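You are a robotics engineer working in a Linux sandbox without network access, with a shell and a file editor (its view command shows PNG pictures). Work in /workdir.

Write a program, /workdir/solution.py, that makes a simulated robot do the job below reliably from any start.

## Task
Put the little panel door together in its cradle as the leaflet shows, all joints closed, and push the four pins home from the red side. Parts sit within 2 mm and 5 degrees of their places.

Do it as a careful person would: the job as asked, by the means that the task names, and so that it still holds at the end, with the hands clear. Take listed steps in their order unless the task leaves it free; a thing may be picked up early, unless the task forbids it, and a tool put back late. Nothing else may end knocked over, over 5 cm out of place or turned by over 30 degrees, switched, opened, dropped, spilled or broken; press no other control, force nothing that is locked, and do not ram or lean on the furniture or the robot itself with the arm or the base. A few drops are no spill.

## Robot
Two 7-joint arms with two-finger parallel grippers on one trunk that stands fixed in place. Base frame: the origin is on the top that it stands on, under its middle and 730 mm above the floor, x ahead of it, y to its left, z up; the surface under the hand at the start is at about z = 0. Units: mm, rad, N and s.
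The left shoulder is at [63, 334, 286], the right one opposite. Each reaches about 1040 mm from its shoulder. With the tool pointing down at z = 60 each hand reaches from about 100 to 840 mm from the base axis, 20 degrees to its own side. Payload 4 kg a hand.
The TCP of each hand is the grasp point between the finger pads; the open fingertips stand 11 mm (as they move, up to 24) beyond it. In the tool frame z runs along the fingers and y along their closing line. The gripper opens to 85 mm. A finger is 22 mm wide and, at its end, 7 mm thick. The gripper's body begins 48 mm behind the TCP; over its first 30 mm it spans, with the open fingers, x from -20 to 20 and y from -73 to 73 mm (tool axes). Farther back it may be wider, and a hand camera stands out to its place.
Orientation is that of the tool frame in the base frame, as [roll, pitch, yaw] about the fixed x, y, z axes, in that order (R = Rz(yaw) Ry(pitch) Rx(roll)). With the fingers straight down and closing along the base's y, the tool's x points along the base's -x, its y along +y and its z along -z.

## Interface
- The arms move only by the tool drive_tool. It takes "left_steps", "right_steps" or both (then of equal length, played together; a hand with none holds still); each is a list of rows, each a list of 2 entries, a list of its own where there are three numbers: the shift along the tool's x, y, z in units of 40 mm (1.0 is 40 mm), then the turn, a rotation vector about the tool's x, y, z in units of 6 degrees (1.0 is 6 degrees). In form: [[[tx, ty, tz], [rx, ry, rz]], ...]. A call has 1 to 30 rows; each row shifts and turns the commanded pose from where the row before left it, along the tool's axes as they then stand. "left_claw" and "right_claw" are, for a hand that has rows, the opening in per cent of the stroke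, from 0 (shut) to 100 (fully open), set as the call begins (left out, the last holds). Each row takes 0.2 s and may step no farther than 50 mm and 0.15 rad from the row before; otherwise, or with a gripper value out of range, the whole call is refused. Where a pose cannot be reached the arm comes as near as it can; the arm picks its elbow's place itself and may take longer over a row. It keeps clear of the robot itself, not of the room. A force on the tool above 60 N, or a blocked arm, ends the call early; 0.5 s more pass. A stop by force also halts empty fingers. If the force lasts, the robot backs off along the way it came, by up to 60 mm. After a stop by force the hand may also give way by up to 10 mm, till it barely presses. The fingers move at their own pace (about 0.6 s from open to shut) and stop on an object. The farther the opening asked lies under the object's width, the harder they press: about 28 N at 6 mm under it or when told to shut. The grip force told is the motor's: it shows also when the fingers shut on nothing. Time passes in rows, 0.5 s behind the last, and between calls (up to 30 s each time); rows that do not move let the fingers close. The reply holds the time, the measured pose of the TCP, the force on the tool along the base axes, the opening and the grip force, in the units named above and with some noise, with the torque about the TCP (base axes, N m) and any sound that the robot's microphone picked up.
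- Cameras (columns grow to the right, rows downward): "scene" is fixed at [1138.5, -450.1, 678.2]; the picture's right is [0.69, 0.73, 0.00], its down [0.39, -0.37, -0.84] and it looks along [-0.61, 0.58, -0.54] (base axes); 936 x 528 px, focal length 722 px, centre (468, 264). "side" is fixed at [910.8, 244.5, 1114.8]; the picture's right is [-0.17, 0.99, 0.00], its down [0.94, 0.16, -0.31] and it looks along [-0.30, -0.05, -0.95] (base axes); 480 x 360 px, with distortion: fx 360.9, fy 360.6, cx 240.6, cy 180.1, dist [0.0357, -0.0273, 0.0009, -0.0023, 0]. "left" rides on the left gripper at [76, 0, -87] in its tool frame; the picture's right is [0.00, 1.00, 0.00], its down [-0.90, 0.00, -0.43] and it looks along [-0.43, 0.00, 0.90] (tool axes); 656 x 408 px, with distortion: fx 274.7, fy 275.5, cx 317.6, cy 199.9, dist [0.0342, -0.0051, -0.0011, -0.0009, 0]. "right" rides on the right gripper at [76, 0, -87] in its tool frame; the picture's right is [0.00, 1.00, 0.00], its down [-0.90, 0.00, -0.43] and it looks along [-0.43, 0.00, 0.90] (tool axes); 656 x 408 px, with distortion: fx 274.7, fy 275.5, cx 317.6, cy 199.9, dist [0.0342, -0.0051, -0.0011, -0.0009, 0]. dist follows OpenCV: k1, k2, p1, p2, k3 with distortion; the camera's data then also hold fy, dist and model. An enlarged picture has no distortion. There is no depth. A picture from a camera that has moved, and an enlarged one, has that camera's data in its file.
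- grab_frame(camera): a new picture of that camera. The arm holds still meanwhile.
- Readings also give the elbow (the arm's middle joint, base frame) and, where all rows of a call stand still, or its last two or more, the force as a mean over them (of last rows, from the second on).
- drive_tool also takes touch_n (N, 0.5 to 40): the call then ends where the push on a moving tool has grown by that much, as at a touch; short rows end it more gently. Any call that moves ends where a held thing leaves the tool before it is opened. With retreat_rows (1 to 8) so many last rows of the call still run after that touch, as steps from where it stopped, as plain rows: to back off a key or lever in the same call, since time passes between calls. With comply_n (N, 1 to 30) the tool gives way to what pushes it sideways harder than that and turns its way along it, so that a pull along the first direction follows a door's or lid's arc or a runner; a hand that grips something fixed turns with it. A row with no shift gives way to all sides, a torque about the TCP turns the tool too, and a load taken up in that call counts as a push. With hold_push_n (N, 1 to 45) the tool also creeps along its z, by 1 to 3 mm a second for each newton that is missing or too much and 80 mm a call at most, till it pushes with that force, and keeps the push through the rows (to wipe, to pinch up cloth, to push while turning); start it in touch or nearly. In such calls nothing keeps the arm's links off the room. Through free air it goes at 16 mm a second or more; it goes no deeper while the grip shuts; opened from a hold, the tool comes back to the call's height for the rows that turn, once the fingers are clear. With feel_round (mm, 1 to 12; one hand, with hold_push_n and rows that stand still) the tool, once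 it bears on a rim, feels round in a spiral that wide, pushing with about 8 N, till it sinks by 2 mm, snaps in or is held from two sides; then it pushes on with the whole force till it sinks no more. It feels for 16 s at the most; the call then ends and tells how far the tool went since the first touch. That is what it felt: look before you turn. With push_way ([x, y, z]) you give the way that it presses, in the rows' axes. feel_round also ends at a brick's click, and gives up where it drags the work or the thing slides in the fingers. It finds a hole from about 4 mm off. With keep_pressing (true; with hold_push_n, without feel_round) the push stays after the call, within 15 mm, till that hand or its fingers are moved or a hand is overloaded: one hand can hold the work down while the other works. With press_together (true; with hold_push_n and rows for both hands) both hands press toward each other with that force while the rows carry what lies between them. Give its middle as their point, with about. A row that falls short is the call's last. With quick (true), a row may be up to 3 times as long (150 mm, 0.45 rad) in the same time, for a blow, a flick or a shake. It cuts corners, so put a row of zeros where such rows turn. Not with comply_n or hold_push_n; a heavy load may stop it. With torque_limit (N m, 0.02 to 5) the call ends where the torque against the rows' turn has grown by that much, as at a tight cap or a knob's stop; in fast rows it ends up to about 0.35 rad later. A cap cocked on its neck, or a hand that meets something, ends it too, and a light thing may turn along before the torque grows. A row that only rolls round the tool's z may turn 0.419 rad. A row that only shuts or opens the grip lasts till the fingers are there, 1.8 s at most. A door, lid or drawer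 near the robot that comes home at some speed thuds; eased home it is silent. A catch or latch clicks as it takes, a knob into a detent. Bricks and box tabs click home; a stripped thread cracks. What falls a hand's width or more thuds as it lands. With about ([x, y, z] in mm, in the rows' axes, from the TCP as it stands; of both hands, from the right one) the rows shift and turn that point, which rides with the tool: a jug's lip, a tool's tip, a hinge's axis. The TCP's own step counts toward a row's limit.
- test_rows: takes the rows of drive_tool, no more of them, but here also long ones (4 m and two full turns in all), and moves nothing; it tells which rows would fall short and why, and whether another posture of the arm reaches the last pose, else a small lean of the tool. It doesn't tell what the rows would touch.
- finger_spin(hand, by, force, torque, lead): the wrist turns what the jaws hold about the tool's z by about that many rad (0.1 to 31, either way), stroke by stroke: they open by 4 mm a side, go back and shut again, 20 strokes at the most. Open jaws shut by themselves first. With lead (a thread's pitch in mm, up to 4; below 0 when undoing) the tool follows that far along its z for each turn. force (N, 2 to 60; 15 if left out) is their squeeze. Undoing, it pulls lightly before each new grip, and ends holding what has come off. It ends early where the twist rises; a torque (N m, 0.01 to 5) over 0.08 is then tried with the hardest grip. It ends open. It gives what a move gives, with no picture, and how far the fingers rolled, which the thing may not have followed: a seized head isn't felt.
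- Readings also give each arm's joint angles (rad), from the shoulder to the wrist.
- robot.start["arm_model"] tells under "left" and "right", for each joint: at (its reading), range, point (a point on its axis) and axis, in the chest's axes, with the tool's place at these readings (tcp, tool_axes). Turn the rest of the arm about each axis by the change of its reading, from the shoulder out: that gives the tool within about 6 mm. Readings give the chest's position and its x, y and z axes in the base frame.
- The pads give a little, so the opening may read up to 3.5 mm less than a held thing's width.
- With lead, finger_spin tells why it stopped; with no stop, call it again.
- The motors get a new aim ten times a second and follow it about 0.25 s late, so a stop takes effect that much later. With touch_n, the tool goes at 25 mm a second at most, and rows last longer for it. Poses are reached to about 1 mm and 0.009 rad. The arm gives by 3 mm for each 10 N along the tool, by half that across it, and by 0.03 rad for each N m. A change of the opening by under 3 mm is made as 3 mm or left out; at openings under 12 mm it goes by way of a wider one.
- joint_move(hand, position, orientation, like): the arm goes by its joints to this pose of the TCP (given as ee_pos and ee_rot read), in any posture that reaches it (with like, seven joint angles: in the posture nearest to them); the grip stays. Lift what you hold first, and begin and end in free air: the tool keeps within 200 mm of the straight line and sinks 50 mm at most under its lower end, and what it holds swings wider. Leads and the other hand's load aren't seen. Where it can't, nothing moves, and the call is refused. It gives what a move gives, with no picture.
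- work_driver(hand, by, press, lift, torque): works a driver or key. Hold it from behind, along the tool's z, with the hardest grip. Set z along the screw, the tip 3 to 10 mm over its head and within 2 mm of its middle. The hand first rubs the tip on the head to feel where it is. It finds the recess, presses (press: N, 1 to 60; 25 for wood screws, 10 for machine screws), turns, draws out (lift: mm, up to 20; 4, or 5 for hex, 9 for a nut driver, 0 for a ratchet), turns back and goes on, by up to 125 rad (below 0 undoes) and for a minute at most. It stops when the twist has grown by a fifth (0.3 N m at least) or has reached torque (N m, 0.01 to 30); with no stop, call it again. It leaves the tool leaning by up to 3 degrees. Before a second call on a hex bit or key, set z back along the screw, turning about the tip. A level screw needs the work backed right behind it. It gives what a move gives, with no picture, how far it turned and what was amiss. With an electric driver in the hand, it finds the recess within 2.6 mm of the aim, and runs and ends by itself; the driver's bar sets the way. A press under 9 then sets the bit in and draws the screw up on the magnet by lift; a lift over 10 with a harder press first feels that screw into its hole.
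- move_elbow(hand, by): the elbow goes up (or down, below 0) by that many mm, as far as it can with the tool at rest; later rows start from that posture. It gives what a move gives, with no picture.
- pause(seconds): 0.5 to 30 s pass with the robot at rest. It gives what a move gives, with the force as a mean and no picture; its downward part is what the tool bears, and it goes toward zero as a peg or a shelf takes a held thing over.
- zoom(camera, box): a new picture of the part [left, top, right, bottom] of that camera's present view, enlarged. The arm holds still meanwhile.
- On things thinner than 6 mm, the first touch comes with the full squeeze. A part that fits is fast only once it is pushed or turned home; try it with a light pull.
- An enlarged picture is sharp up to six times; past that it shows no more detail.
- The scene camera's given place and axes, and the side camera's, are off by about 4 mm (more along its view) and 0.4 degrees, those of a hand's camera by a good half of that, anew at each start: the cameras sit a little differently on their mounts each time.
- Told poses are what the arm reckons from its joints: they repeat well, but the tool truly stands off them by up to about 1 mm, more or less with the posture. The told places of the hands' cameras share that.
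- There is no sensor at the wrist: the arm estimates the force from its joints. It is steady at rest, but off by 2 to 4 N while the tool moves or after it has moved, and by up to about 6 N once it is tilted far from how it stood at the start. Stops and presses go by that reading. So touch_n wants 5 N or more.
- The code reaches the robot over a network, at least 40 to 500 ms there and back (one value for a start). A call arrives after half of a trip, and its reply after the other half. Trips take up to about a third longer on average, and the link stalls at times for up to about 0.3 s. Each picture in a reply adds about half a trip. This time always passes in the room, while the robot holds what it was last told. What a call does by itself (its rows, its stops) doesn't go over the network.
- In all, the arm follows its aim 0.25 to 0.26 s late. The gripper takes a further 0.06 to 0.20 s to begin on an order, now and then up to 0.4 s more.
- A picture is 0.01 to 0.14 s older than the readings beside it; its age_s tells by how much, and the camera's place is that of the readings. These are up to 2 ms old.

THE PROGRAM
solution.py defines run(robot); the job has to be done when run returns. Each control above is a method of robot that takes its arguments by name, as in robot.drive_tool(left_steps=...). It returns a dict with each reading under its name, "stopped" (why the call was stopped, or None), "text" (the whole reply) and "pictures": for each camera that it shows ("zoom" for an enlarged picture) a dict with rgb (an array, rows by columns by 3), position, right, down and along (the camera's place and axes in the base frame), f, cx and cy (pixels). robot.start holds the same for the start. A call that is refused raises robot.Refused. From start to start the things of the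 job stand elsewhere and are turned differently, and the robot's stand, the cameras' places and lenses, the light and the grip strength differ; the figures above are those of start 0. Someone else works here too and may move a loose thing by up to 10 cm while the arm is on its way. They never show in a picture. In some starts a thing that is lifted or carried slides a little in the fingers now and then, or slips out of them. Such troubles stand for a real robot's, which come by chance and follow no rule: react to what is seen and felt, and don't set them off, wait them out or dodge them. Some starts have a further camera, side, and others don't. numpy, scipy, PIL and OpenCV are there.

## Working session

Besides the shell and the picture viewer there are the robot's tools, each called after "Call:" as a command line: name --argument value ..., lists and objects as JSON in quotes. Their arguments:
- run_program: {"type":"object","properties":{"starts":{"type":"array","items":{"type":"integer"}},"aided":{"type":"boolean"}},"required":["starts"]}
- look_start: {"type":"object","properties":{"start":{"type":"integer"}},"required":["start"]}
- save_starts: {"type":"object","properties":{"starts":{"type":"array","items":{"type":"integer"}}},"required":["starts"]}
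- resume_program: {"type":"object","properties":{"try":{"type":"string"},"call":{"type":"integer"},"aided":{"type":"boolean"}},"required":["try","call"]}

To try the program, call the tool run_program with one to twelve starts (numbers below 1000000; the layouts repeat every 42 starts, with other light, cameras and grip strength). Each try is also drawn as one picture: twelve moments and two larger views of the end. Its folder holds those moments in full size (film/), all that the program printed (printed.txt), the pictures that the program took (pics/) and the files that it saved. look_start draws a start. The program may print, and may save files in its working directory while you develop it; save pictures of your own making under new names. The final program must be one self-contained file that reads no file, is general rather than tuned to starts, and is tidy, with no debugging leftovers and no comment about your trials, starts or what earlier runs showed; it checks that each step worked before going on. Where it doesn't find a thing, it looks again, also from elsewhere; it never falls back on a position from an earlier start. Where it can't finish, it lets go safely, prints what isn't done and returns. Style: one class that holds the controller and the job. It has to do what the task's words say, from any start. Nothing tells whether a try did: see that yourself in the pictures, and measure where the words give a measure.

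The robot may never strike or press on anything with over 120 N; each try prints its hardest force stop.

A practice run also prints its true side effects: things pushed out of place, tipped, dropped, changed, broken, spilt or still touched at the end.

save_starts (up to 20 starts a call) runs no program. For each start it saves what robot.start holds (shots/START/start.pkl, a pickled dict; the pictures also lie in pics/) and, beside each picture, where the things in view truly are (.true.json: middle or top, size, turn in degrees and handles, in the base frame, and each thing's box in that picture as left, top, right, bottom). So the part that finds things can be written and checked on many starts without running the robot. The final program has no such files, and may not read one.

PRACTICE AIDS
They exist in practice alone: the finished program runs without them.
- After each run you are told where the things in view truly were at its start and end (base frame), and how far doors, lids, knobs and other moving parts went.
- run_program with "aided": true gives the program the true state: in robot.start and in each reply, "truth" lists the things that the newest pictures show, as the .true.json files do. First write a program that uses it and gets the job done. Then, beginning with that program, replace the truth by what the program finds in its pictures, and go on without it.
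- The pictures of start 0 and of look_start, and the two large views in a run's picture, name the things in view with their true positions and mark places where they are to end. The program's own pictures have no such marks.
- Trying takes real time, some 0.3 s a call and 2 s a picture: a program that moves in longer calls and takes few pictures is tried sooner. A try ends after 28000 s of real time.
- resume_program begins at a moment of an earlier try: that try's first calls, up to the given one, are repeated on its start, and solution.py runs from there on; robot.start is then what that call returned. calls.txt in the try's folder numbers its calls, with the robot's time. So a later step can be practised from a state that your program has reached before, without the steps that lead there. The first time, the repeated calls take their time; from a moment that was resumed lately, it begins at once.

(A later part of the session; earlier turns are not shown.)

Call:
run_program --starts '[112,120,40,41,772561,214231,146627,652748,416877,629388,647251,537243]' --aided false

```text
start 112: the program ran to its end; ended at 1240 s after 588 calls; force stops 0; side effects: none; picture: runs/039_start112/film.png
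truly, at the start (base frame, mm): door cradle middle [528.0, 318.0, 32.0], turned -179.0 degrees; oak stile middle [555.0, -12.0, 27.0], turned -175.0 degrees; oak stile middle [561.0, -81.0, 27.0], turned -175.0 degrees; drawbore pin middle [465.0, -181.0, 37.0], turned 147.0 degrees; drawbore pin middle [576.0, -201.0, 16.0], turned 97.0 degrees; drawbore pin middle [676.0, -278.0, 7.0], turned 3.0 degrees; drawbore pin middle [655.0, 44.0, 26.0], turned -48.0 degrees; oak end rail middle [654.0, 644.0, 18.0], turned -125.0 degrees; oak centre rail middle [549.0, 666.0, 18.0], turned 153.0 degrees; oak end rail middle [410.0, 544.0, 15.0], turned -172.0 degrees; raised walnut panel middle [681.0, 509.0, 78.0], turned 92.0 degrees; raised walnut panel middle [583.0, 586.0, 78.0], turned 92.0 degrees; door leaflet middle [252.0, 264.0, 133.0], turned 89.0 degrees; rail and panel board middle [579.0, 545.0, 25.0], turned 92.0 degrees; stile and pin board middle [563.0, -96.0, 18.0], turned 95.0 degrees
truly, at the end (base frame, mm): door cradle middle [528.0, 318.0, 32.0], turned -179.0 degrees; oak stile middle [529.0, 318.0, 57.0], turned -179.0 degrees; oak stile middle [529.0, 318.0, 211.0], turned 1.0 degrees; drawbore pin middle [412.0, 327.0, 63.0], turned 1.0 degrees; drawbore pin middle [646.0, 331.0, 205.0], turned 15.0 degrees; drawbore pin middle [412.0, 327.0, 205.0], turned 0.0 degrees; drawbore pin middle [645.0, 332.0, 63.0], turned 1.0 degrees; oak end rail middle [646.0, 320.0, 134.0], turned -179.0 degrees; oak centre rail middle [529.0, 318.0, 134.0], turned -179.0 degrees; oak end rail middle [412.0, 316.0, 134.0], turned 1.0 degrees; raised walnut panel middle [471.0, 317.0, 134.0], turned -179.0 degrees; raised walnut panel middle [588.0, 319.0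, 134.0], turned -179.0 degrees; black star knob middle [415.0, -555.0, 14.0], turned -90.0 degrees; new featherboard middle [316.0, -455.0, 7.0], turned 176.0 degrees; rail and panel board middle [579.0, 545.0, 25.0], turned 92.0 degrees
The door is assembled and pinned.

start 120: the program ran to its end; ended at 1315 s after 785 calls; force stops 0; side effects: none; picture: runs/039_start120/film.png
truly, at the start (base frame, mm): door cradle middle [544.0, 134.0, 32.0], turned -11.0 degrees; oak stile middle [538.0, -27.0, 27.0], turned -177.0 degrees; oak stile middle [542.0, -97.0, 27.0], turned -177.0 degrees; drawbore pin middle [612.0, -232.0, 18.0], turned 3.0 degrees; drawbore pin middle [698.0, -210.0, 16.0], turned -165.0 degrees; drawbore pin middle [690.0, -17.0, 24.0], turned 3.0 degrees; drawbore pin middle [619.0, -59.0, 16.0], turned -71.0 degrees; oak end rail middle [492.0, 446.0, 26.0], turned -35.0 degrees; oak centre rail middle [293.0, 597.0, 10.0], turned 93.0 degrees; oak end rail middle [555.0, 467.0, 18.0], turned -124.0 degrees; raised walnut panel middle [617.0, 535.0, 78.0], turned 95.0 degrees; raised walnut panel middle [515.0, 606.0, 78.0], turned 95.0 degrees; stile and pin board middle [542.0, -112.0, 18.0], turned 93.0 degrees; rail and panel board middle [514.0, 566.0, 25.0], turned 95.0 degrees; door leaflet middle [253.0, 145.0, 133.0], turned 87.0 degrees
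truly, at the end (base frame, mm): door cradle middle [544.0, 135.0, 32.0], turned -11.0 degrees; oak stile middle [544.0, 135.0, 57.0], turned -11.0 degrees; oak stile middle [545.0, 135.0, 211.0], turned -11.0 degrees; drawbore pin middle [657.0, 101.0, 63.0], turned -13.0 degrees; drawbore pin middle [658.0, 101.0, 205.0], turned -9.0 degrees; drawbore pin middle [428.0, 147.0, 205.0], turned 157.0 degrees; drawbore pin middle [428.0, 147.0, 63.0], turned -13.0 degrees; oak end rail middle [659.0, 112.0, 134.0], turned 169.0 degrees; oak centre rail middle [544.0, 135.0, 134.0], turned -11.0 degrees; oak end rail middle [430.0, 158.0, 134.0], turned -11.0 degrees; raised walnut panel middle [487.0, 147.0, 134.0], turned 169.0 degrees; raised walnut panel middle [601.0, 124.0, 134.0], turned -11.0 degrees; black star knob middle [415.0, -605.0, 14.0], turned -90.0 degrees; rail and panel board middle [513.0, 566.0, 25.0], turned 95.0 degrees; new featherboard middle [316.0, -505.0, 7.0], turned 176.0 degrees
The door is assembled and pinned.

start 40: the program ran to its end; ended at 1054 s after 617 calls; force stops 0; side effects: none; picture: runs/039_start40/film.png
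truly, at the start (base frame, mm): door cradle middle [569.0, 131.0, 32.0], turned -78.0 degrees; oak stile middle [506.0, -90.0, 27.0], turned -179.0 degrees; oak stile middle [507.0, -160.0, 27.0], turned -179.0 degrees; drawbore pin middle [648.0, -250.0, 16.0], turned 13.0 degrees; drawbore pin middle [457.0, -195.0, 17.0], turned 80.0 degrees; drawbore pin middle [662.0, -191.0, 16.0], turned -65.0 degrees; drawbore pin middle [483.0, -307.0, 26.0], turned -176.0 degrees; oak end rail middle [487.0, 332.0, 17.0], turned -29.0 degrees; oak centre rail middle [619.0, 540.0, 18.0], turned -119.0 degrees; oak end rail middle [337.0, 447.0, 16.0], turned 178.0 degrees; raised walnut panel middle [602.0, 442.0, 78.0], turned 96.0 degrees; raised walnut panel middle [499.0, 510.0, 78.0], turned 96.0 degrees; door leaflet middle [222.0, 74.0, 133.0], turned 92.0 degrees; stile and pin board middle [508.0, -175.0, 18.0], turned 91.0 degrees; orange featherboard middle [266.0, -460.0, 7.0], turned -179.0 degrees; rail and panel board middle [499.0, 470.0, 25.0], turned 96.0 degrees
truly, at the end (base frame, mm): door cradle middle [570.0, 132.0, 32.0], turned -78.0 degrees; oak stile middle [571.0, 131.0, 57.0], turned 102.0 degrees; oak stile middle [571.0, 131.0, 211.0], turned 102.0 degrees; drawbore pin middle [536.0, 244.0, 205.0], turned -79.0 degrees; drawbore pin middle [583.0, 15.0, 63.0], turned -79.0 degrees; drawbore pin middle [584.0, 14.0, 205.0], turned -65.0 degrees; drawbore pin middle [535.0, 244.0, 63.0], turned 101.0 degrees; oak end rail middle [547.0, 246.0, 134.0], turned -78.0 degrees; oak centre rail middle [571.0, 131.0, 134.0], turned 102.0 degrees; oak end rail middle [595.0, 17.0, 134.0], turned 102.0 degrees; raised walnut panel middle [559.0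, 189.0, 134.0], turned 102.0 degrees; raised walnut panel middle [583.0, 74.0, 134.0], turned -78.0 degrees; black star knob middle [365.0, -655.0, 14.0], turned -90.0 degrees; new featherboard middle [266.0, -555.0, 7.0], turned 176.0 degrees; rail and panel board middle [498.0, 470.0, 25.0], turned 96.0 degrees; orange featherboard middle [266.0, -460.0, 7.0], turned -179.0 degrees
The door is assembled and pinned.

start 41: the program ran to its end; ended at 1233 s after 624 calls; force stops 0; side effects: none; picture: runs/039_start41/film.png
truly, at the start (base frame, mm): door cradle middle [510.0, 180.0, 32.0], turned 90.0 degrees; oak stile middle [587.0, -42.0, 27.0], turned -172.0 degrees; oak stile middle [546.0, -112.0, 27.0], turned -178.0 degrees; drawbore pin middle [584.0, -162.0, 16.0], turned 140.0 degrees; drawbore pin middle [644.0, -142.0, 16.0], turned -37.0 degrees; drawbore pin middle [550.0, -170.0, 16.0], turned 120.0 degrees; drawbore pin middle [712.0, -128.0, 11.0], turned 79.0 degrees; oak end rail middle [423.0, 381.0, 31.0], turned 58.0 degrees; oak centre rail middle [500.0, 591.0, 18.0], turned 10.0 degrees; oak end rail middle [646.0, 358.0, 18.0], turned 39.0 degrees; raised walnut panel middle [664.0, 442.0, 78.0], turned 91.0 degrees; raised walnut panel middle [567.0, 520.0, 78.0], turned 91.0 degrees; stile and pin board middle [546.0, -127.0, 18.0], turned 92.0 degrees; rail and panel board middle [563.0, 480.0, 25.0], turned 91.0 degrees; door leaflet middle [253.0, 173.0, 133.0], turned 84.0 degrees; orange featherboard middle [316.0, -410.0, 7.0], turned -179.0 degrees
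truly, at the end (base frame, mm): door cradle middle [510.0, 180.0, 32.0], turned 90.0 degrees; oak stile middle [510.0, 180.0, 57.0], turned 90.0 degrees; oak stile middle [509.0, 181.0, 211.0], turned -90.0 degrees; drawbore pin middle [521.0, 297.0, 63.0], turned 90.0 degrees; drawbore pin middle [521.0, 63.0, 63.0], turned 84.0 degrees; drawbore pin middle [521.0, 298.0, 205.0], turned 90.0 degrees; drawbore pin middle [521.0, 64.0, 205.0], turned 89.0 degrees; oak end rail middle [510.0, 64.0, 134.0], turned 90.0 degrees; oak centre rail middle [510.0, 181.0, 134.0], turned 90.0 degrees; oak end rail middle [510.0, 298.0, 134.0], turned -90.0 degrees; raised walnut panel middle [510.0, 240.0, 134.0], turned 90.0 degrees; raised walnut panel middle [510.0, 123.0, 134.0], turned 90.0 degrees; black star knob middle [415.0, -605.0, 14.0], turned -90.0 degrees; new featherboard middle [316.0, -505.0, 7.0], turned 176.0 degrees
The door is assembled and pinned.

start 772561: the program ran to its end; ended at 1363 s after 653 calls; force stops 0; side effects: none; picture: runs/039_start772561/film.png
truly, at the start (base frame, mm): door cradle middle [583.0, 179.0, 32.0], turned 111.0 degrees; oak stile middle [563.0, -49.0, 27.0], turned -178.0 degrees; oak stile middle [566.0, -119.0, 27.0], turned -178.0 degrees; drawbore pin middle [435.0, -193.0, 16.0], turned 2.0 degrees; drawbore pin middle [677.0, -236.0, 16.0], turned 92.0 degrees; drawbore pin middle [483.0, -188.0, 16.0], turned 105.0 degrees; drawbore pin middle [408.0, -226.0, 26.0], turned 29.0 degrees; oak end rail middle [547.0, 453.0, 27.0], turned 82.0 degrees; oak centre rail middle [430.0, 427.0, 33.0], turned 57.0 degrees; oak end rail middle [332.0, 548.0, 10.0], turned 86.0 degrees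; raised walnut panel middle [662.0, 473.0, 78.0], turned 95.0 degrees; raised walnut panel middle [559.0, 543.0, 78.0], turned 95.0 degrees; stile and pin board middle [566.0, -134.0, 18.0], turned 92.0 degrees; rail and panel board middle [558.0, 503.0, 25.0], turned 95.0 degrees; door leaflet middle [254.0, 221.0, 133.0], turned 85.0 degrees; orange featherboard middle [316.0, -410.0, 7.0], turned -179.0 degrees
truly, at the end (base frame, mm): door cradle middle [583.0, 179.0, 32.0], turned 111.0 degrees; oak stile middle [583.0, 179.0, 57.0], turned 111.0 degrees; oak stile middle [583.0, 180.0, 211.0], turned 111.0 degrees; drawbore pin middle [433.0, -114.0, 17.0], turned -58.0 degrees; drawbore pin middle [431.0, -31.0, 17.0], turned 122.0 degrees; drawbore pin middle [524.0, -75.0, 17.0], turned -178.0 degrees; drawbore pin middle [552.0, 293.0, 63.0], turned 111.0 degrees; oak end rail middle [541.0, 289.0, 134.0], turned -69.0 degrees; oak centre rail middle [583.0, 180.0, 134.0], turned 111.0 degrees; oak end rail middle [624.0, 70.0, 134.0], turned 111.0 degrees; raised walnut panel middle [562.0, 234.0, 134.0], turned 111.0 degrees; raised walnut panel middle [604.0, 126.0, 134.0], turned -69.0 degrees; black star knob middle [415.0, -605.0, 14.0], turned -90.0 degrees; new featherboard middle [316.0, -505.0, 7.0], turned 176.0 degrees; rail and panel board middle [558.0, 503.0, 25.0], turned 96.0 degrees
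Stopped: the first lower pin does not go in. Not done: first lower pin, first upper pin, second upper pin

start 214231: the program ran to its end; ended at 1010 s after 575 calls; force stops 0; side effects: none; picture: runs/039_start214231/film.png
truly, at the start (base frame, mm): door cradle middle [621.0, 180.0, 32.0], turned -76.0 degrees; oak stile middle [458.0, -158.0, 27.0], turned 173.0 degrees; oak stile middle [550.0, -113.0, 27.0], turned 179.0 degrees; drawbore pin middle [714.0, -258.0, 7.0], turned -59.0 degrees; drawbore pin middle [484.0, -71.0, 16.0], turned 106.0 degrees; drawbore pin middle [425.0, -230.0, 16.0], turned -129.0 degrees; drawbore pin middle [389.0, -205.0, 26.0], turned 173.0 degrees; oak end rail middle [655.0, 380.0, 43.0], turned 104.0 degrees; oak centre rail middle [602.0, 589.0, 18.0], turned 165.0 degrees; oak end rail middle [501.0, 497.0, 81.0], turned -89.0 degrees; raised walnut panel middle [638.0, 454.0, 78.0], turned 91.0 degrees; raised walnut panel middle [543.0, 532.0, 78.0], turned 91.0 degrees; stile and pin board middle [550.0, -128.0, 18.0], turned 89.0 degrees; rail and panel board middle [538.0, 492.0, 25.0], turned 91.0 degrees; door leaflet middle [259.0, 269.0, 133.0], turned 88.0 degrees; orange featherboard middle [316.0, -410.0, 7.0], turned -179.0 degrees
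truly, at the end (base frame, mm): door cradle middle [621.0, 180.0, 32.0], turned -76.0 degrees; oak stile middle [621.0, 180.0, 57.0], turned 104.0 degrees; oak stile middle [621.0, 180.0, 211.0], turned 104.0 degrees; drawbore pin middle [639.0, 64.0, 205.0], turned -81.0 degrees; drawbore pin middle [581.0, 291.0, 63.0], turned -76.0 degrees; drawbore pin middle [582.0, 291.0, 205.0], turned -76.0 degrees; drawbore pin middle [639.0, 64.0, 63.0], turned -76.0 degrees; oak end rail middle [650.0, 67.0, 134.0], turned 104.0 degrees; oak centre rail middle [621.0, 180.0, 134.0], turned -76.0 degrees; oak end rail middle [592.0, 293.0, 134.0], turned -76.0 degrees; raised walnut panel middle [607.0, 237.0, 134.0], turned -76.0 degrees; raised walnut panel middle [636.0, 124.0, 134.0], turned -76.0 degrees; black star knob middle [415.0, -605.0, 14.0], turned -90.0 degrees; new featherboard middle [316.0, -505.0, 7.0], turned 176.0 degrees; rail and panel board middle [539.0, 492.0, 25.0], turned 91.0 degrees
The door is assembled and pinned.

start 146627: the program ran to its end; ended at 1160 s after 643 calls; force stops 0; side effects: none; picture: runs/039_start146627/film.png
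truly, at the start (base frame, mm): door cradle middle [460.0, 130.0, 32.0], turned 90.0 degrees; oak stile middle [469.0, -76.0, 27.0], turned -12.0 degrees; oak stile middle [500.0, -160.0, 27.0], turned 180.0 degrees; drawbore pin middle [547.0, -204.0, 16.0], turned 11.0 degrees; drawbore pin middle [384.0, -203.0, 16.0], turned -7.0 degrees; drawbore pin middle [662.0, -118.0, 26.0], turned 70.0 degrees; drawbore pin middle [487.0, -210.0, 17.0], turned -56.0 degrees; oak end rail middle [449.0, 651.0, 9.0], turned -29.0 degrees; oak centre rail middle [665.0, 402.0, 15.0], turned 180.0 degrees; oak end rail middle [354.0, 552.0, 18.0], turned -27.0 degrees; raised walnut panel middle [600.0, 395.0, 78.0], turned 90.0 degrees; raised walnut panel middle [505.0, 475.0, 78.0], turned 90.0 degrees; stile and pin board middle [500.0, -175.0, 18.0], turned 90.0 degrees; orange featherboard middle [266.0, -460.0, 7.0], turned -179.0 degrees; rail and panel board middle [500.0, 435.0, 25.0], turned 90.0 degrees; new featherboard middle [266.0, -555.0, 7.0], turned 176.0 degrees
truly, at the end (base frame, mm): door cradle middle [460.0, 130.0, 32.0], turned 90.0 degrees; oak stile middle [460.0, 130.0, 57.0], turned 90.0 degrees; oak stile middle [460.0, 130.0, 211.0], turned 90.0 degrees; drawbore pin middle [472.0, 12.0, 205.0], turned -77.0 degrees; drawbore pin middle [472.0, 247.0, 63.0], turned -77.0 degrees; drawbore pin middle [472.0, 13.0, 63.0], turned 87.0 degrees; drawbore pin middle [471.0, 246.0, 205.0], turned 90.0 degrees; oak end rail middle [460.0, 247.0, 134.0], turned -90.0 degrees; oak centre rail middle [460.0, 130.0, 134.0], turned -90.0 degrees; oak end rail middle [460.0, 13.0, 134.0], turned 90.0 degrees; raised walnut panel middle [460.0, 71.0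, 134.0], turned 90.0 degrees; raised walnut panel middle [460.0, 188.0, 134.0], turned 90.0 degrees; black star knob middle [365.0, -655.0, 14.0], turned -90.0 degrees; new featherboard middle [266.0, -555.0, 7.0], turned 176.0 degrees; rail and panel board middle [500.0, 435.0, 25.0], turned 90.0 degrees
The door is assembled and pinned.

start 652748: the program ran to its end; ended at 1190 s after 630 calls; force stops 0; side effects: none; picture: runs/039_start652748/film.png
truly, at the start (base frame, mm): door cradle middle [584.0, 99.0, 32.0], turned 180.0 degrees; oak stile middle [616.0, -53.0, 27.0], turned 0.0 degrees; oak stile middle [550.0, -110.0, 27.0], turned 180.0 degrees; drawbore pin middle [538.0, -158.0, 16.0], turned 11.0 degrees; drawbore pin middle [480.0, -156.0, 16.0], turned 136.0 degrees; drawbore pin middle [658.0, -162.0, 16.0], turned -152.0 degrees; drawbore pin middle [485.0, -256.0, 26.0], turned 10.0 degrees; oak end rail middle [306.0, 431.0, 18.0], turned 71.0 degrees; oak centre rail middle [559.0, 434.0, 18.0], turned 110.0 degrees; oak end rail middle [712.0, 418.0, 18.0], turned 3.0 degrees; raised walnut panel middle [660.0, 429.0, 78.0], turned 84.0 degrees; raised walnut panel middle [574.0, 518.0, 78.0], turned 84.0 degrees; door leaflet middle [263.0, 110.0, 133.0], turned 84.0 degrees; stile and pin board middle [550.0, -125.0, 18.0], turned 90.0 degrees; rail and panel board middle [564.0, 479.0, 25.0], turned 84.0 degrees; orange featherboard middle [316.0, -410.0, 7.0], turned -179.0 degrees
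truly, at the end (base frame, mm): door cradle middle [584.0, 99.0, 32.0], turned 180.0 degrees; oak stile middle [584.0, 99.0, 57.0], turned 180.0 degrees; oak stile middle [584.0, 99.0, 211.0], turned 0.0 degrees; drawbore pin middle [702.0, 110.0, 205.0], turned 0.0 degrees; drawbore pin middle [467.0, 110.0, 63.0], turned -178.0 degrees; drawbore pin middle [468.0, 111.0, 205.0], turned 180.0 degrees; drawbore pin middle [702.0, 110.0, 63.0], turned -167.0 degrees; oak end rail middle [701.0, 99.0, 134.0], turned -180.0 degrees; oak centre rail middle [584.0, 99.0, 134.0], turned -180.0 degrees; oak end rail middle [467.0, 99.0, 134.0], turned 0.0 degrees; raised walnut panel middle [526.0, 99.0, 134.0], turned -180.0 degrees; raised walnut panel middle [643.0, 99.0, 134.0], turned 0.0 degrees; black star knob middle [415.0, -605.0, 14.0], turned -90.0 degrees; new featherboard middle [316.0, -505.0, 7.0], turned 176.0 degrees
The door is assembled and pinned.

start 416877: the program ran to its end; ended at 1091 s after 628 calls; force stops 0; side effects: none; picture: runs/039_start416877/film.png
truly, at the start (base frame, mm): door cradle middle [559.0, 217.0, 32.0], turned 147.0 degrees; oak stile middle [591.0, -1.0, 27.0], turned -179.0 degrees; oak stile middle [546.0, -73.0, 27.0], turned 175.0 degrees; drawbore pin middle [629.0, -129.0, 16.0], turned 48.0 degrees; drawbore pin middle [396.0, -203.0, 26.0], turned 101.0 degrees; drawbore pin middle [425.0, -114.0, 16.0], turned -67.0 degrees; drawbore pin middle [584.0, -107.0, 16.0], turned 57.0 degrees; oak end rail middle [561.0, 487.0, 18.0], turned -128.0 degrees; oak centre rail middle [708.0, 623.0, 17.0], turned 37.0 degrees; oak end rail middle [403.0, 585.0, 18.0], turned -175.0 degrees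; raised walnut panel middle [659.0, 553.0, 78.0], turned 99.0 degrees; raised walnut panel middle [552.0, 618.0, 78.0], turned 99.0 degrees; rail and panel board middle [554.0, 577.0, 25.0], turned 99.0 degrees; stile and pin board middle [545.0, -88.0, 18.0], turned 85.0 degrees; door leaflet middle [256.0, 236.0, 133.0], turned 88.0 degrees; orange featherboard middle [316.0, -360.0, 7.0], turned -179.0 degrees
truly, at the end (base frame, mm): door cradle middle [559.0, 217.0, 32.0], turned 147.0 degrees; oak stile middle [560.0, 217.0, 57.0], turned -33.0 degrees; oak stile middle [560.0, 216.0, 211.0], turned 147.0 degrees; drawbore pin middle [469.0, 290.0, 205.0], turned 146.0 degrees; drawbore pin middle [468.0, 290.0, 63.0], turned 143.0 degrees; drawbore pin middle [664.0, 161.0, 205.0], turned 147.0 degrees; drawbore pin middle [664.0, 162.0, 63.0], turned 150.0 degrees; oak end rail middle [658.0, 152.0, 134.0], turned 146.0 degrees; oak centre rail middle [560.0, 216.0, 134.0], turned -33.0 degrees; oak end rail middle [462.0, 281.0, 134.0], turned -33.0 degrees; raised walnut panel middle [512.0, 249.0, 134.0], turned 147.0 degrees; raised walnut panel middle [609.0, 184.0, 134.0], turned -33.0 degrees; black star knob middle [415.0, -555.0, 14.0], turned -90.0 degrees; rail and panel board middle [554.0, 577.0, 25.0], turned 99.0 degrees; new featherboard middle [316.0, -455.0, 7.0], turned 176.0 degrees
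The door is assembled and pinned.

start 629388: the program ran to its end; ended at 1721 s after 761 calls; force stops 0; side effects: door pin0 on the floor; picture: runs/039_start629388/film.png
truly, at the start (base frame, mm): door cradle middle [567.0, 235.0, 32.0], turned 151.0 degrees; oak stile middle [535.0, 5.0, 27.0], turned -178.0 degrees; oak stile middle [538.0, -65.0, 27.0], turned -178.0 degrees; drawbore pin middle [406.0, -148.0, 17.0], turned 155.0 degrees; drawbore pin middle [703.0, -133.0, 26.0], turned -125.0 degrees; drawbore pin middle [693.0, 35.0, 26.0], turned 47.0 degrees; drawbore pin middle [679.0, -212.0, 11.0], turned 146.0 degrees; oak end rail middle [384.0, 596.0, 16.0], turned 137.0 degrees; oak centre rail middle [399.0, 670.0, 15.0], turned -52.0 degrees; oak end rail middle [580.0, 643.0, 18.0], turned -101.0 degrees; raised walnut panel middle [650.0, 487.0, 78.0], turned 88.0 degrees; raised walnut panel middle [557.0, 570.0, 78.0], turned 88.0 degrees; rail and panel board middle [551.0, 530.0, 25.0], turned 88.0 degrees; door leaflet middle [258.0, 314.0, 133.0], turned 96.0 degrees; orange featherboard middle [316.0, -360.0, 7.0], turned -179.0 degrees; new featherboard middle [316.0, -455.0, 7.0], turned 176.0 degrees
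truly, at the end (base frame, mm): door cradle middle [567.0, 235.0, 32.0], turned 152.0 degrees; oak stile middle [567.0, 235.0, 57.0], turned -28.0 degrees; oak stile middle [567.0, 235.0, 211.0], turned 152.0 degrees; drawbore pin middle [942.0, -347.0, -722.0], turned -6.0 degrees; drawbore pin middle [675.0, 190.0, 63.0], turned -28.0 degrees; drawbore pin middle [469.0, 301.0, 63.0], turned 155.0 degrees; drawbore pin middle [469.0, 300.0, 205.0], turned -28.0 degrees; oak end rail middle [669.0, 179.0, 134.0], turned 152.0 degrees; oak centre rail middle [567.0, 235.0, 134.0], turned 152.0 degrees; oak end rail middle [464.0, 290.0, 134.0], turned -28.0 degrees; raised walnut panel middle [515.0, 263.0, 134.0], turned 152.0 degrees; raised walnut panel middle [618.0, 207.0, 134.0], turned 152.0 degrees; black star knob middle [415.0, -555.0, 14.0], turned -90.0 degrees; rail and panel board middle [550.0, 530.0, 25.0], turned 88.0 degrees; new featherboard middle [316.0, -455.0, 7.0], turned 176.0 degrees
Stopped: cannot find the first upper pin. Not done: first upper pin

start 647251: the program ran to its end; ended at 1014 s after 585 calls; force stops 0; side effects: none; picture: runs/039_start647251/film.png
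truly, at the start (base frame, mm): door cradle middle [621.0, 180.0, 32.0], turned -76.0 degrees; oak stile middle [458.0, -158.0, 27.0], turned 173.0 degrees; oak stile middle [550.0, -113.0, 27.0], turned 179.0 degrees; drawbore pin middle [714.0, -258.0, 7.0], turned -59.0 degrees; drawbore pin middle [484.0, -71.0, 16.0], turned 106.0 degrees; drawbore pin middle [425.0, -230.0, 16.0], turned -129.0 degrees; drawbore pin middle [389.0, -205.0, 26.0], turned 173.0 degrees; oak end rail middle [655.0, 380.0, 43.0], turned 104.0 degrees; oak centre rail middle [602.0, 589.0, 18.0], turned 165.0 degrees; oak end rail middle [501.0, 497.0, 81.0], turned -89.0 degrees; raised walnut panel middle [638.0, 454.0, 78.0], turned 91.0 degrees; raised walnut panel middle [543.0, 532.0, 78.0], turned 91.0 degrees; stile and pin board middle [550.0, -128.0, 18.0], turned 89.0 degrees; door leaflet middle [259.0, 269.0, 133.0], turned 88.0 degrees; orange featherboard middle [316.0, -410.0, 7.0], turned -179.0 degrees
truly, at the end (base frame, mm): door cradle middle [621.0, 180.0, 32.0], turned -76.0 degrees; oak stile middle [621.0, 180.0, 57.0], turned -76.0 degrees; oak stile middle [622.0, 179.0, 211.0], turned 104.0 degrees; drawbore pin middle [639.0, 64.0, 205.0], turned -81.0 degrees; drawbore pin middle [581.0, 290.0, 63.0], turned -74.0 degrees; drawbore pin middle [581.0, 290.0, 205.0], turned -76.0 degrees; drawbore pin middle [639.0, 63.0, 63.0], turned -71.0 degrees; oak end rail middle [650.0, 66.0, 134.0], turned 104.0 degrees; oak centre rail middle [621.0, 180.0, 134.0], turned -76.0 degrees; oak end rail middle [592.0, 293.0, 134.0], turned -75.0 degrees; raised walnut panel middle [607.0, 236.0, 134.0], turned -75.0 degrees; raised walnut panel middle [636.0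, 123.0, 134.0], turned -75.0 degrees; black star knob middle [415.0, -605.0, 14.0], turned -90.0 degrees; new featherboard middle [316.0, -505.0, 7.0], turned 176.0 degrees; rail and panel board middle [538.0, 492.0, 25.0], turned 91.0 degrees
The door is assembled and pinned.

start 537243: the program ran to its end; ended at 998 s after 576 calls; force stops 0; side effects: none; picture: runs/039_start537243/film.png
truly, at the start (base frame, mm): door cradle middle [582.0, 177.0, 32.0], turned -91.0 degrees; oak stile middle [599.0, -33.0, 27.0], turned 178.0 degrees; oak stile middle [548.0, -127.0, 27.0], turned 176.0 degrees; drawbore pin middle [718.0, -278.0, 8.0], turned -39.0 degrees; drawbore pin middle [385.0, -173.0, 26.0], turned -146.0 degrees; drawbore pin middle [520.0, -160.0, 16.0], turned 10.0 degrees; drawbore pin middle [448.0, -82.0, 16.0], turned -125.0 degrees; oak end rail middle [594.0, 394.0, 35.0], turned -16.0 degrees; oak centre rail middle [568.0, 368.0, 18.0], turned 70.0 degrees; oak end rail middle [394.0, 431.0, 15.0], turned 175.0 degrees; raised walnut panel middle [659.0, 450.0, 78.0], turned 94.0 degrees; raised walnut panel middle [560.0, 524.0, 78.0], turned 94.0 degrees; stile and pin board middle [547.0, -142.0, 18.0], turned 86.0 degrees; door leaflet middle [270.0, 229.0, 133.0], turned 88.0 degrees; rail and panel board middle [557.0, 483.0, 25.0], turned 94.0 degrees
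truly, at the end (base frame, mm): door cradle middle [582.0, 177.0, 32.0], turned -91.0 degrees; oak stile middle [582.0, 176.0, 57.0], turned 89.0 degrees; oak stile middle [583.0, 176.0, 211.0], turned 89.0 degrees; drawbore pin middle [570.0, 59.0, 205.0], turned 91.0 degrees; drawbore pin middle [573.0, 293.0, 205.0], turned -90.0 degrees; drawbore pin middle [569.0, 60.0, 63.0], turned -96.0 degrees; oak end rail middle [581.0, 60.0, 134.0], turned 89.0 degrees; oak centre rail middle [583.0, 177.0, 134.0], turned -91.0 degrees; oak end rail middle [584.0, 293.0, 134.0], turned -91.0 degrees; raised walnut panel middle [583.0, 235.0, 134.0], turned -91.0 degrees; raised walnut panel middle [582.0, 118.0, 134.0], turned -91.0 degrees; black star knob middle [415.0, -605.0, 14.0], turned -90.0 degrees; new featherboard middle [316.0, -505.0, 7.0], turned 176.0 degrees; rail and panel board middle [557.0, 483.0, 25.0], turned 94.0 degrees
The door is assembled and pinned.
```

View /workdir/runs/039_start772561/film.png

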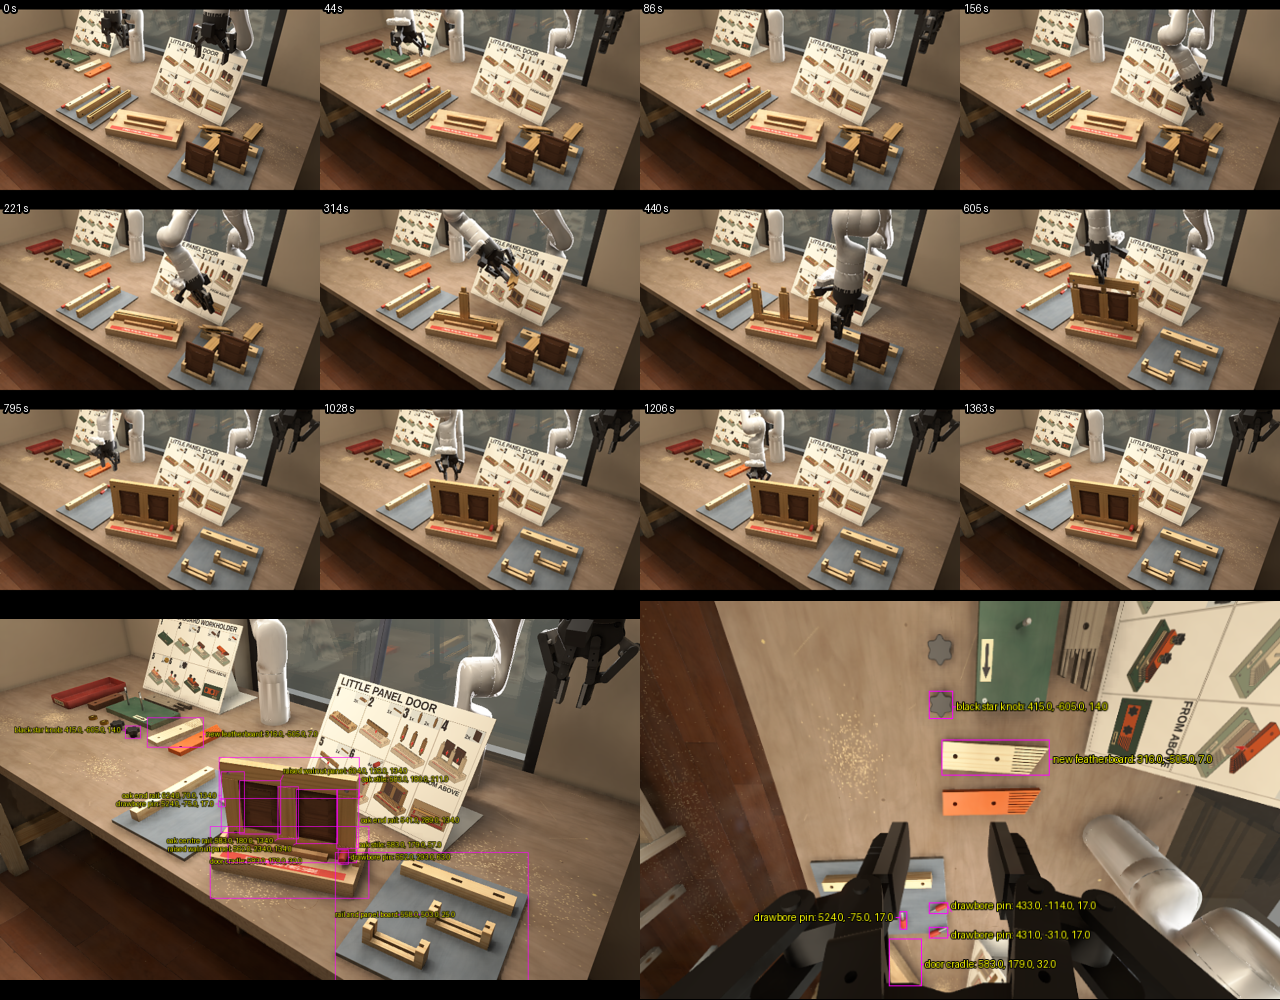

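```bash
cd /workdir/runs/039_start772561; ls; ls pics | wc -l; ls pics | tail -5; wc calls.txt; sed -n 395,420p calls.txt | cut -c1-260
```

```text
calls.txt
film
film.png
pics
printed.txt
solution.py
350
692_zoom.png
700_zoom.json
700_zoom.png
701_zoom.json
701_zoom.png
  653  2612 14016 calls.txt
395 797.6 s drive_tool
396 800.9 s drive_tool
397 801.1 s zoom
398 802.4 s drive_tool
399 803.4 s drive_tool
400 804.4 s drive_tool
401 807.6 s drive_tool
402 809.5 s drive_tool
403 811.7 s drive_tool
404 813.4 s joint_move
405 819.3 s joint_move
406 819.6 s zoom
407 820.0 s zoom
408 821.4 s drive_tool
409 822.4 s drive_tool
410 823.4 s drive_tool
411 824.4 s drive_tool
412 828.0 s drive_tool
413 831.1 s drive_tool
414 832.4 s drive_tool
415 834.6 s drive_tool
416 854.1 s joint_move
417 855.3 s drive_tool
418 855.5 s zoom
419 857.0 s drive_tool
420 860.0 s drive_tool
```

View /workdir/runs/039_start629388/film.png

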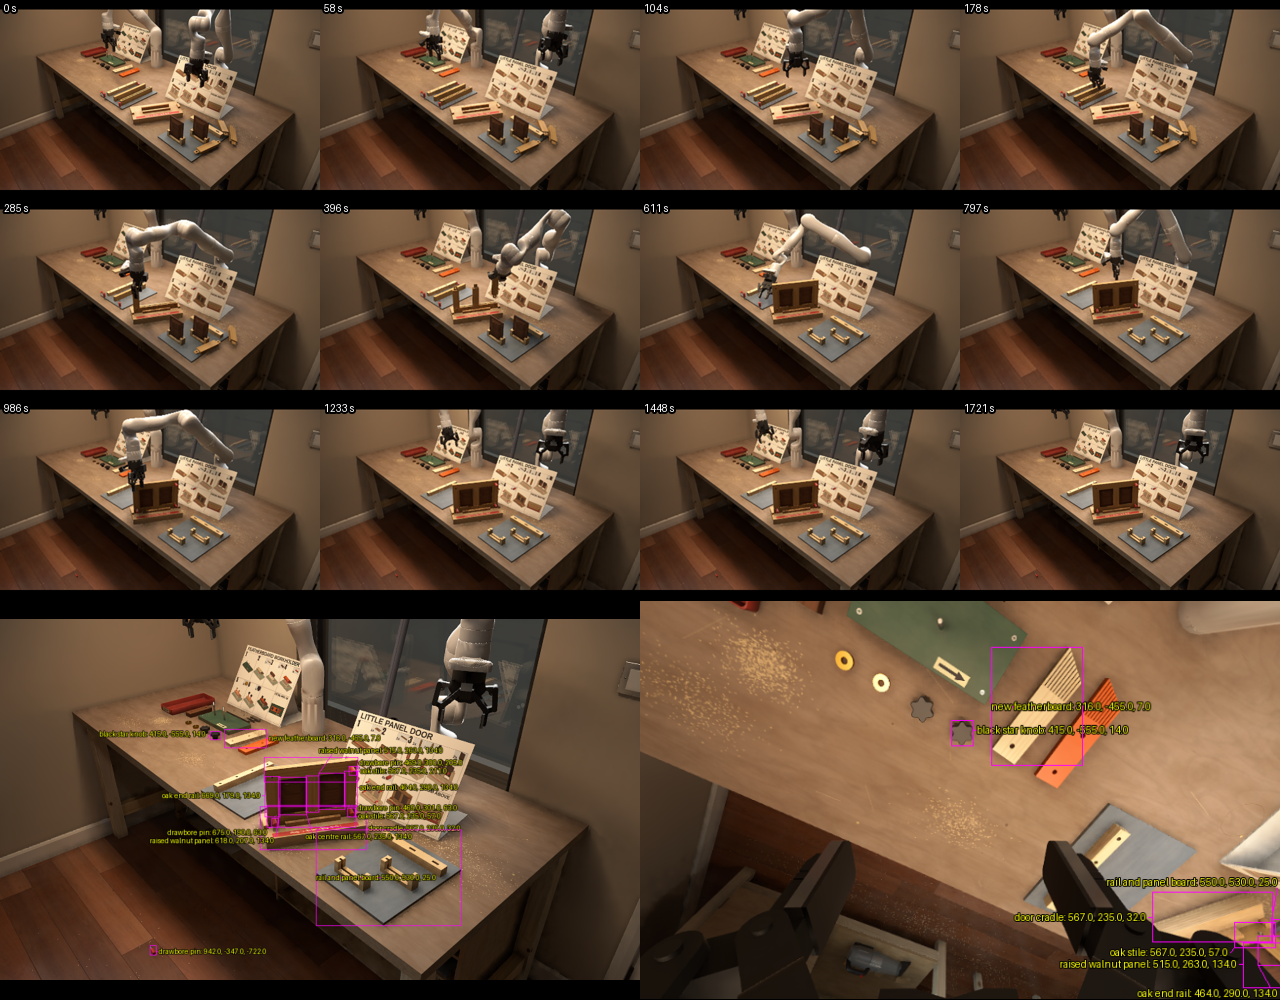

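```bash
cd /workdir/runs/039_start772561; awk 'NR>=330{printf "%s:%d:%s ", $1,$2,substr($4,1,1)} END{print ""}' calls.txt; ls pics | grep png | tr '\n' ' ' | cut -c1500-; cat pics/701_zoom.json; cd ../..; ls runs | grep "start13$\|start55$\|start97$"; cat dev/sm.sh
```

```text
330:673:j 331:676:j 332:676:z 333:677:z 334:679:d 335:680:z 336:680:z 337:681:d 338:682:d 339:683:d 340:687:d 341:687:z 342:687:z 343:690:d 344:691:z 345:691:z 346:694:d 347:695:d 348:695:z 349:696:z 350:698:d 351:700:d 352:700:z 353:701:z 354:713:j 355:716:j 356:717:j 357:718:d 358:719:z 359:720:d 360:723:d 361:724:z 362:725:d 363:726:d 364:727:d 365:730:d 366:731:d 367:733:d 368:743:j 369:744:d 370:744:z 371:746:d 372:749:d 373:749:z 374:751:d 375:752:d 376:753:d 377:756:d 378:758:d 379:760:d 380:761:j 381:764:j 382:764:z 383:764:z 384:766:d 385:767:d 386:768:d 387:769:d 388:772:d 389:775:d 390:776:d 391:778:d 392:794:j 393:795:d 394:796:z 395:797:d 396:800:d 397:801:z 398:802:d 399:803:d 400:804:d 401:807:d 402:809:d 403:811:d 404:813:j 405:819:j 406:819:z 407:820:z 408:821:d 409:822:d 410:823:d 411:824:d 412:828:d 413:831:d 414:832:d 415:834:d 416:854:j 417:855:d 418:855:z 419:857:d 420:860:d 421:860:z 422:861:d 423:862:d 424:863:d 425:866:d 426:868:d 427:870:d 428:872:j 429:878:j 430:878:z 431:878:z 432:880:d 433:881:d 434:881:d 435:882:d 436:886:d 437:889:d 438:890:d 439:893:d 440:909:j 441:910:d 442:910:z 443:912:d 444:915:d 445:915:z 446:917:d 447:917:d 448:918:d 449:922:d 450:923:d 451:925:d 452:927:j 453:928:j 454:929:z 455:929:z 456:930:d 457:931:d 458:932:d 459:933:d 460:937:d 461:940:d 462:941:d 463:943:d 464:945:d 465:968:j 466:969:d 467:970:z 468:971:d 469:974:d 470:975:z 471:976:d 472:977:d 473:978:d 474:981:d 475:982:d 476:985:d 477:994:j 478:996:j 479:996:z 480:996:z 481:998:d 482:999:d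 483:1000:d 484:1001:d 485:1004:d 486:1007:d 487:1009:d 488:1011:d 489:1027:j 490:1028:d 491:1029:z 492:1030:d 493:1033:d 494:1034:z 495:1035:d 496:1036:d 497:1037:d 498:1040:d 499:1041:d 500:1044:d 501:1045:j 502:1045:z 503:1045:z 504:1047:d 505:1048:d 506:1049:d 507:1050:d 508:1053:d 509:1056:d 510:1057:d 511:1059:d 512:1061:d 513:1077:j 514:1079:d 515:1079:z 516:1081:d 517:1084:d 518:1084:z 519:1086:d 520:1087:d 521:1088:d 522:1091:d 523:1092:d 524:1094:d 525:1095:j 526:1096:z 527:1096:z 528:1097:d 529:1098:d 530:1099:d 531:1100:d 532:1104:d 533:1107:d 534:1108:d 535:1111:d 536:1128:j 537:1129:d 538:1129:z 539:1131:d 540:1134:d 541:1134:z 542:1136:d 543:1137:d 544:1138:d 545:1141:d 546:1142:d 547:1144:d 548:1146:j 549:1147:j 550:1147:z 551:1148:z 552:1149:d 553:1150:d 554:1151:d 555:1152:d 556:1156:d 557:1158:d 558:1160:d 559:1161:d 560:1164:d 561:1179:j 562:1181:d 563:1181:z 564:1182:d 565:1186:d 566:1186:z 567:1187:d 568:1188:d 569:1189:d 570:1192:d 571:1194:d 572:1196:d 573:1197:j 574:1197:z 575:1198:z 576:1199:d 577:1200:d 578:1201:d 579:1202:d 580:1205:d 581:1208:d 582:1210:d 583:1212:d 584:1228:j 585:1230:d 586:1230:z 587:1231:d 588:1235:d 589:1235:z 590:1236:d 591:1237:d 592:1238:d 593:1241:d 594:1242:d 595:1245:d 596:1246:j 597:1246:z 598:1246:z 599:1248:d 600:1249:d 601:1250:d 602:1251:d 603:1254:d 604:1258:d 605:1259:d 606:1261:d 607:1277:j 608:1279:d 609:1279:z 610:1281:d 611:1284:d 612:1284:z 613:1285:d 614:1286:d 615:1287:d 616:1291:d 617:1292:d 618:1294:d 619:1295:j 620:1295:z 621:1296:z 622:1297:d 623:1298:d 624:1299:d 625:1300:d 626:1304:d 627:1306:d 628:1308:d 629:1310:d 630:1325:j 631:1326:d 632:1327:z 633:1328:d 634:1332:d 635:1332:z 636:1333:d 637:1334:d 638:1335:d 639:1338:d 640:1340:d 641:1342:d 642:1343:j 643:1343:z 644:1344:z 645:1345:d 646:1346:d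 647:1347:d 648:1348:d 649:1351:d 650:1355:d 651:1356:d 652:1358:d 653:1362:j 
1_zoom.png 382_zoom.png 387_zoom.png 388_zoom.png 390_zoom.png 391_zoom.png 394_zoom.png 395_zoom.png 398_zoom.png 399_zoom.png 405_zoom.png 408_zoom.png 417_zoom.png 420_zoom.png 430_zoom.png 431_zoom.png 443_zoom.png 446_zoom.png 455_zoom.png 456_zoom.png 468_zoom.png 471_zoom.png 480_zoom.png 481_zoom.png 493_zoom.png 496_zoom.png 505_zoom.png 506_zoom.png 519_zoom.png 522_zoom.png 531_zoom.png 532_zoom.png 544_zoom.png 547_zoom.png 555_zoom.png 556_zoom.png 568_zoom.png 572_zoom.png 580_zoom.png 581_zoom.png 592_zoom.png 595_zoom.png 605_zoom.png 606_zoom.png 618_zoom.png 621_zoom.png 629_zoom.png 630_zoom.png 642_zoom.png 645_zoom.png 653_zoom.png 654_zoom.png 666_zoom.png 669_zoom.png 677_zoom.png 678_zoom.png 689_zoom.png 692_zoom.png 700_zoom.png 701_zoom.png 
{"position": [1178.1, 715.5, 687.0], "right": [-0.6017, 0.7987, 0.0], "down": [0.4399, 0.3314, -0.8347], "along": [-0.6667, -0.5022, -0.5507], "f": 2383.0, "cx": 748.7, "cy": 324.6, "age_s": 0.032}028_start13
032_start55
037_start97
#!/bin/bash
# summary of a batch: sm.sh RUNNUMBER
for d in /workdir/runs/$1_start*; do echo "== $(basename $d) $(tail -1 $d/printed.txt | cut -c1-150)"; grep -E "${2:-FAILED|SLIPPED|RETRY|TRUTH-OFF|STOPPED|gone|search|door found|PRESS|DRAG}" $d/log.txt | cut -c1-${3:-130} | head -${4:-14}; done
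```

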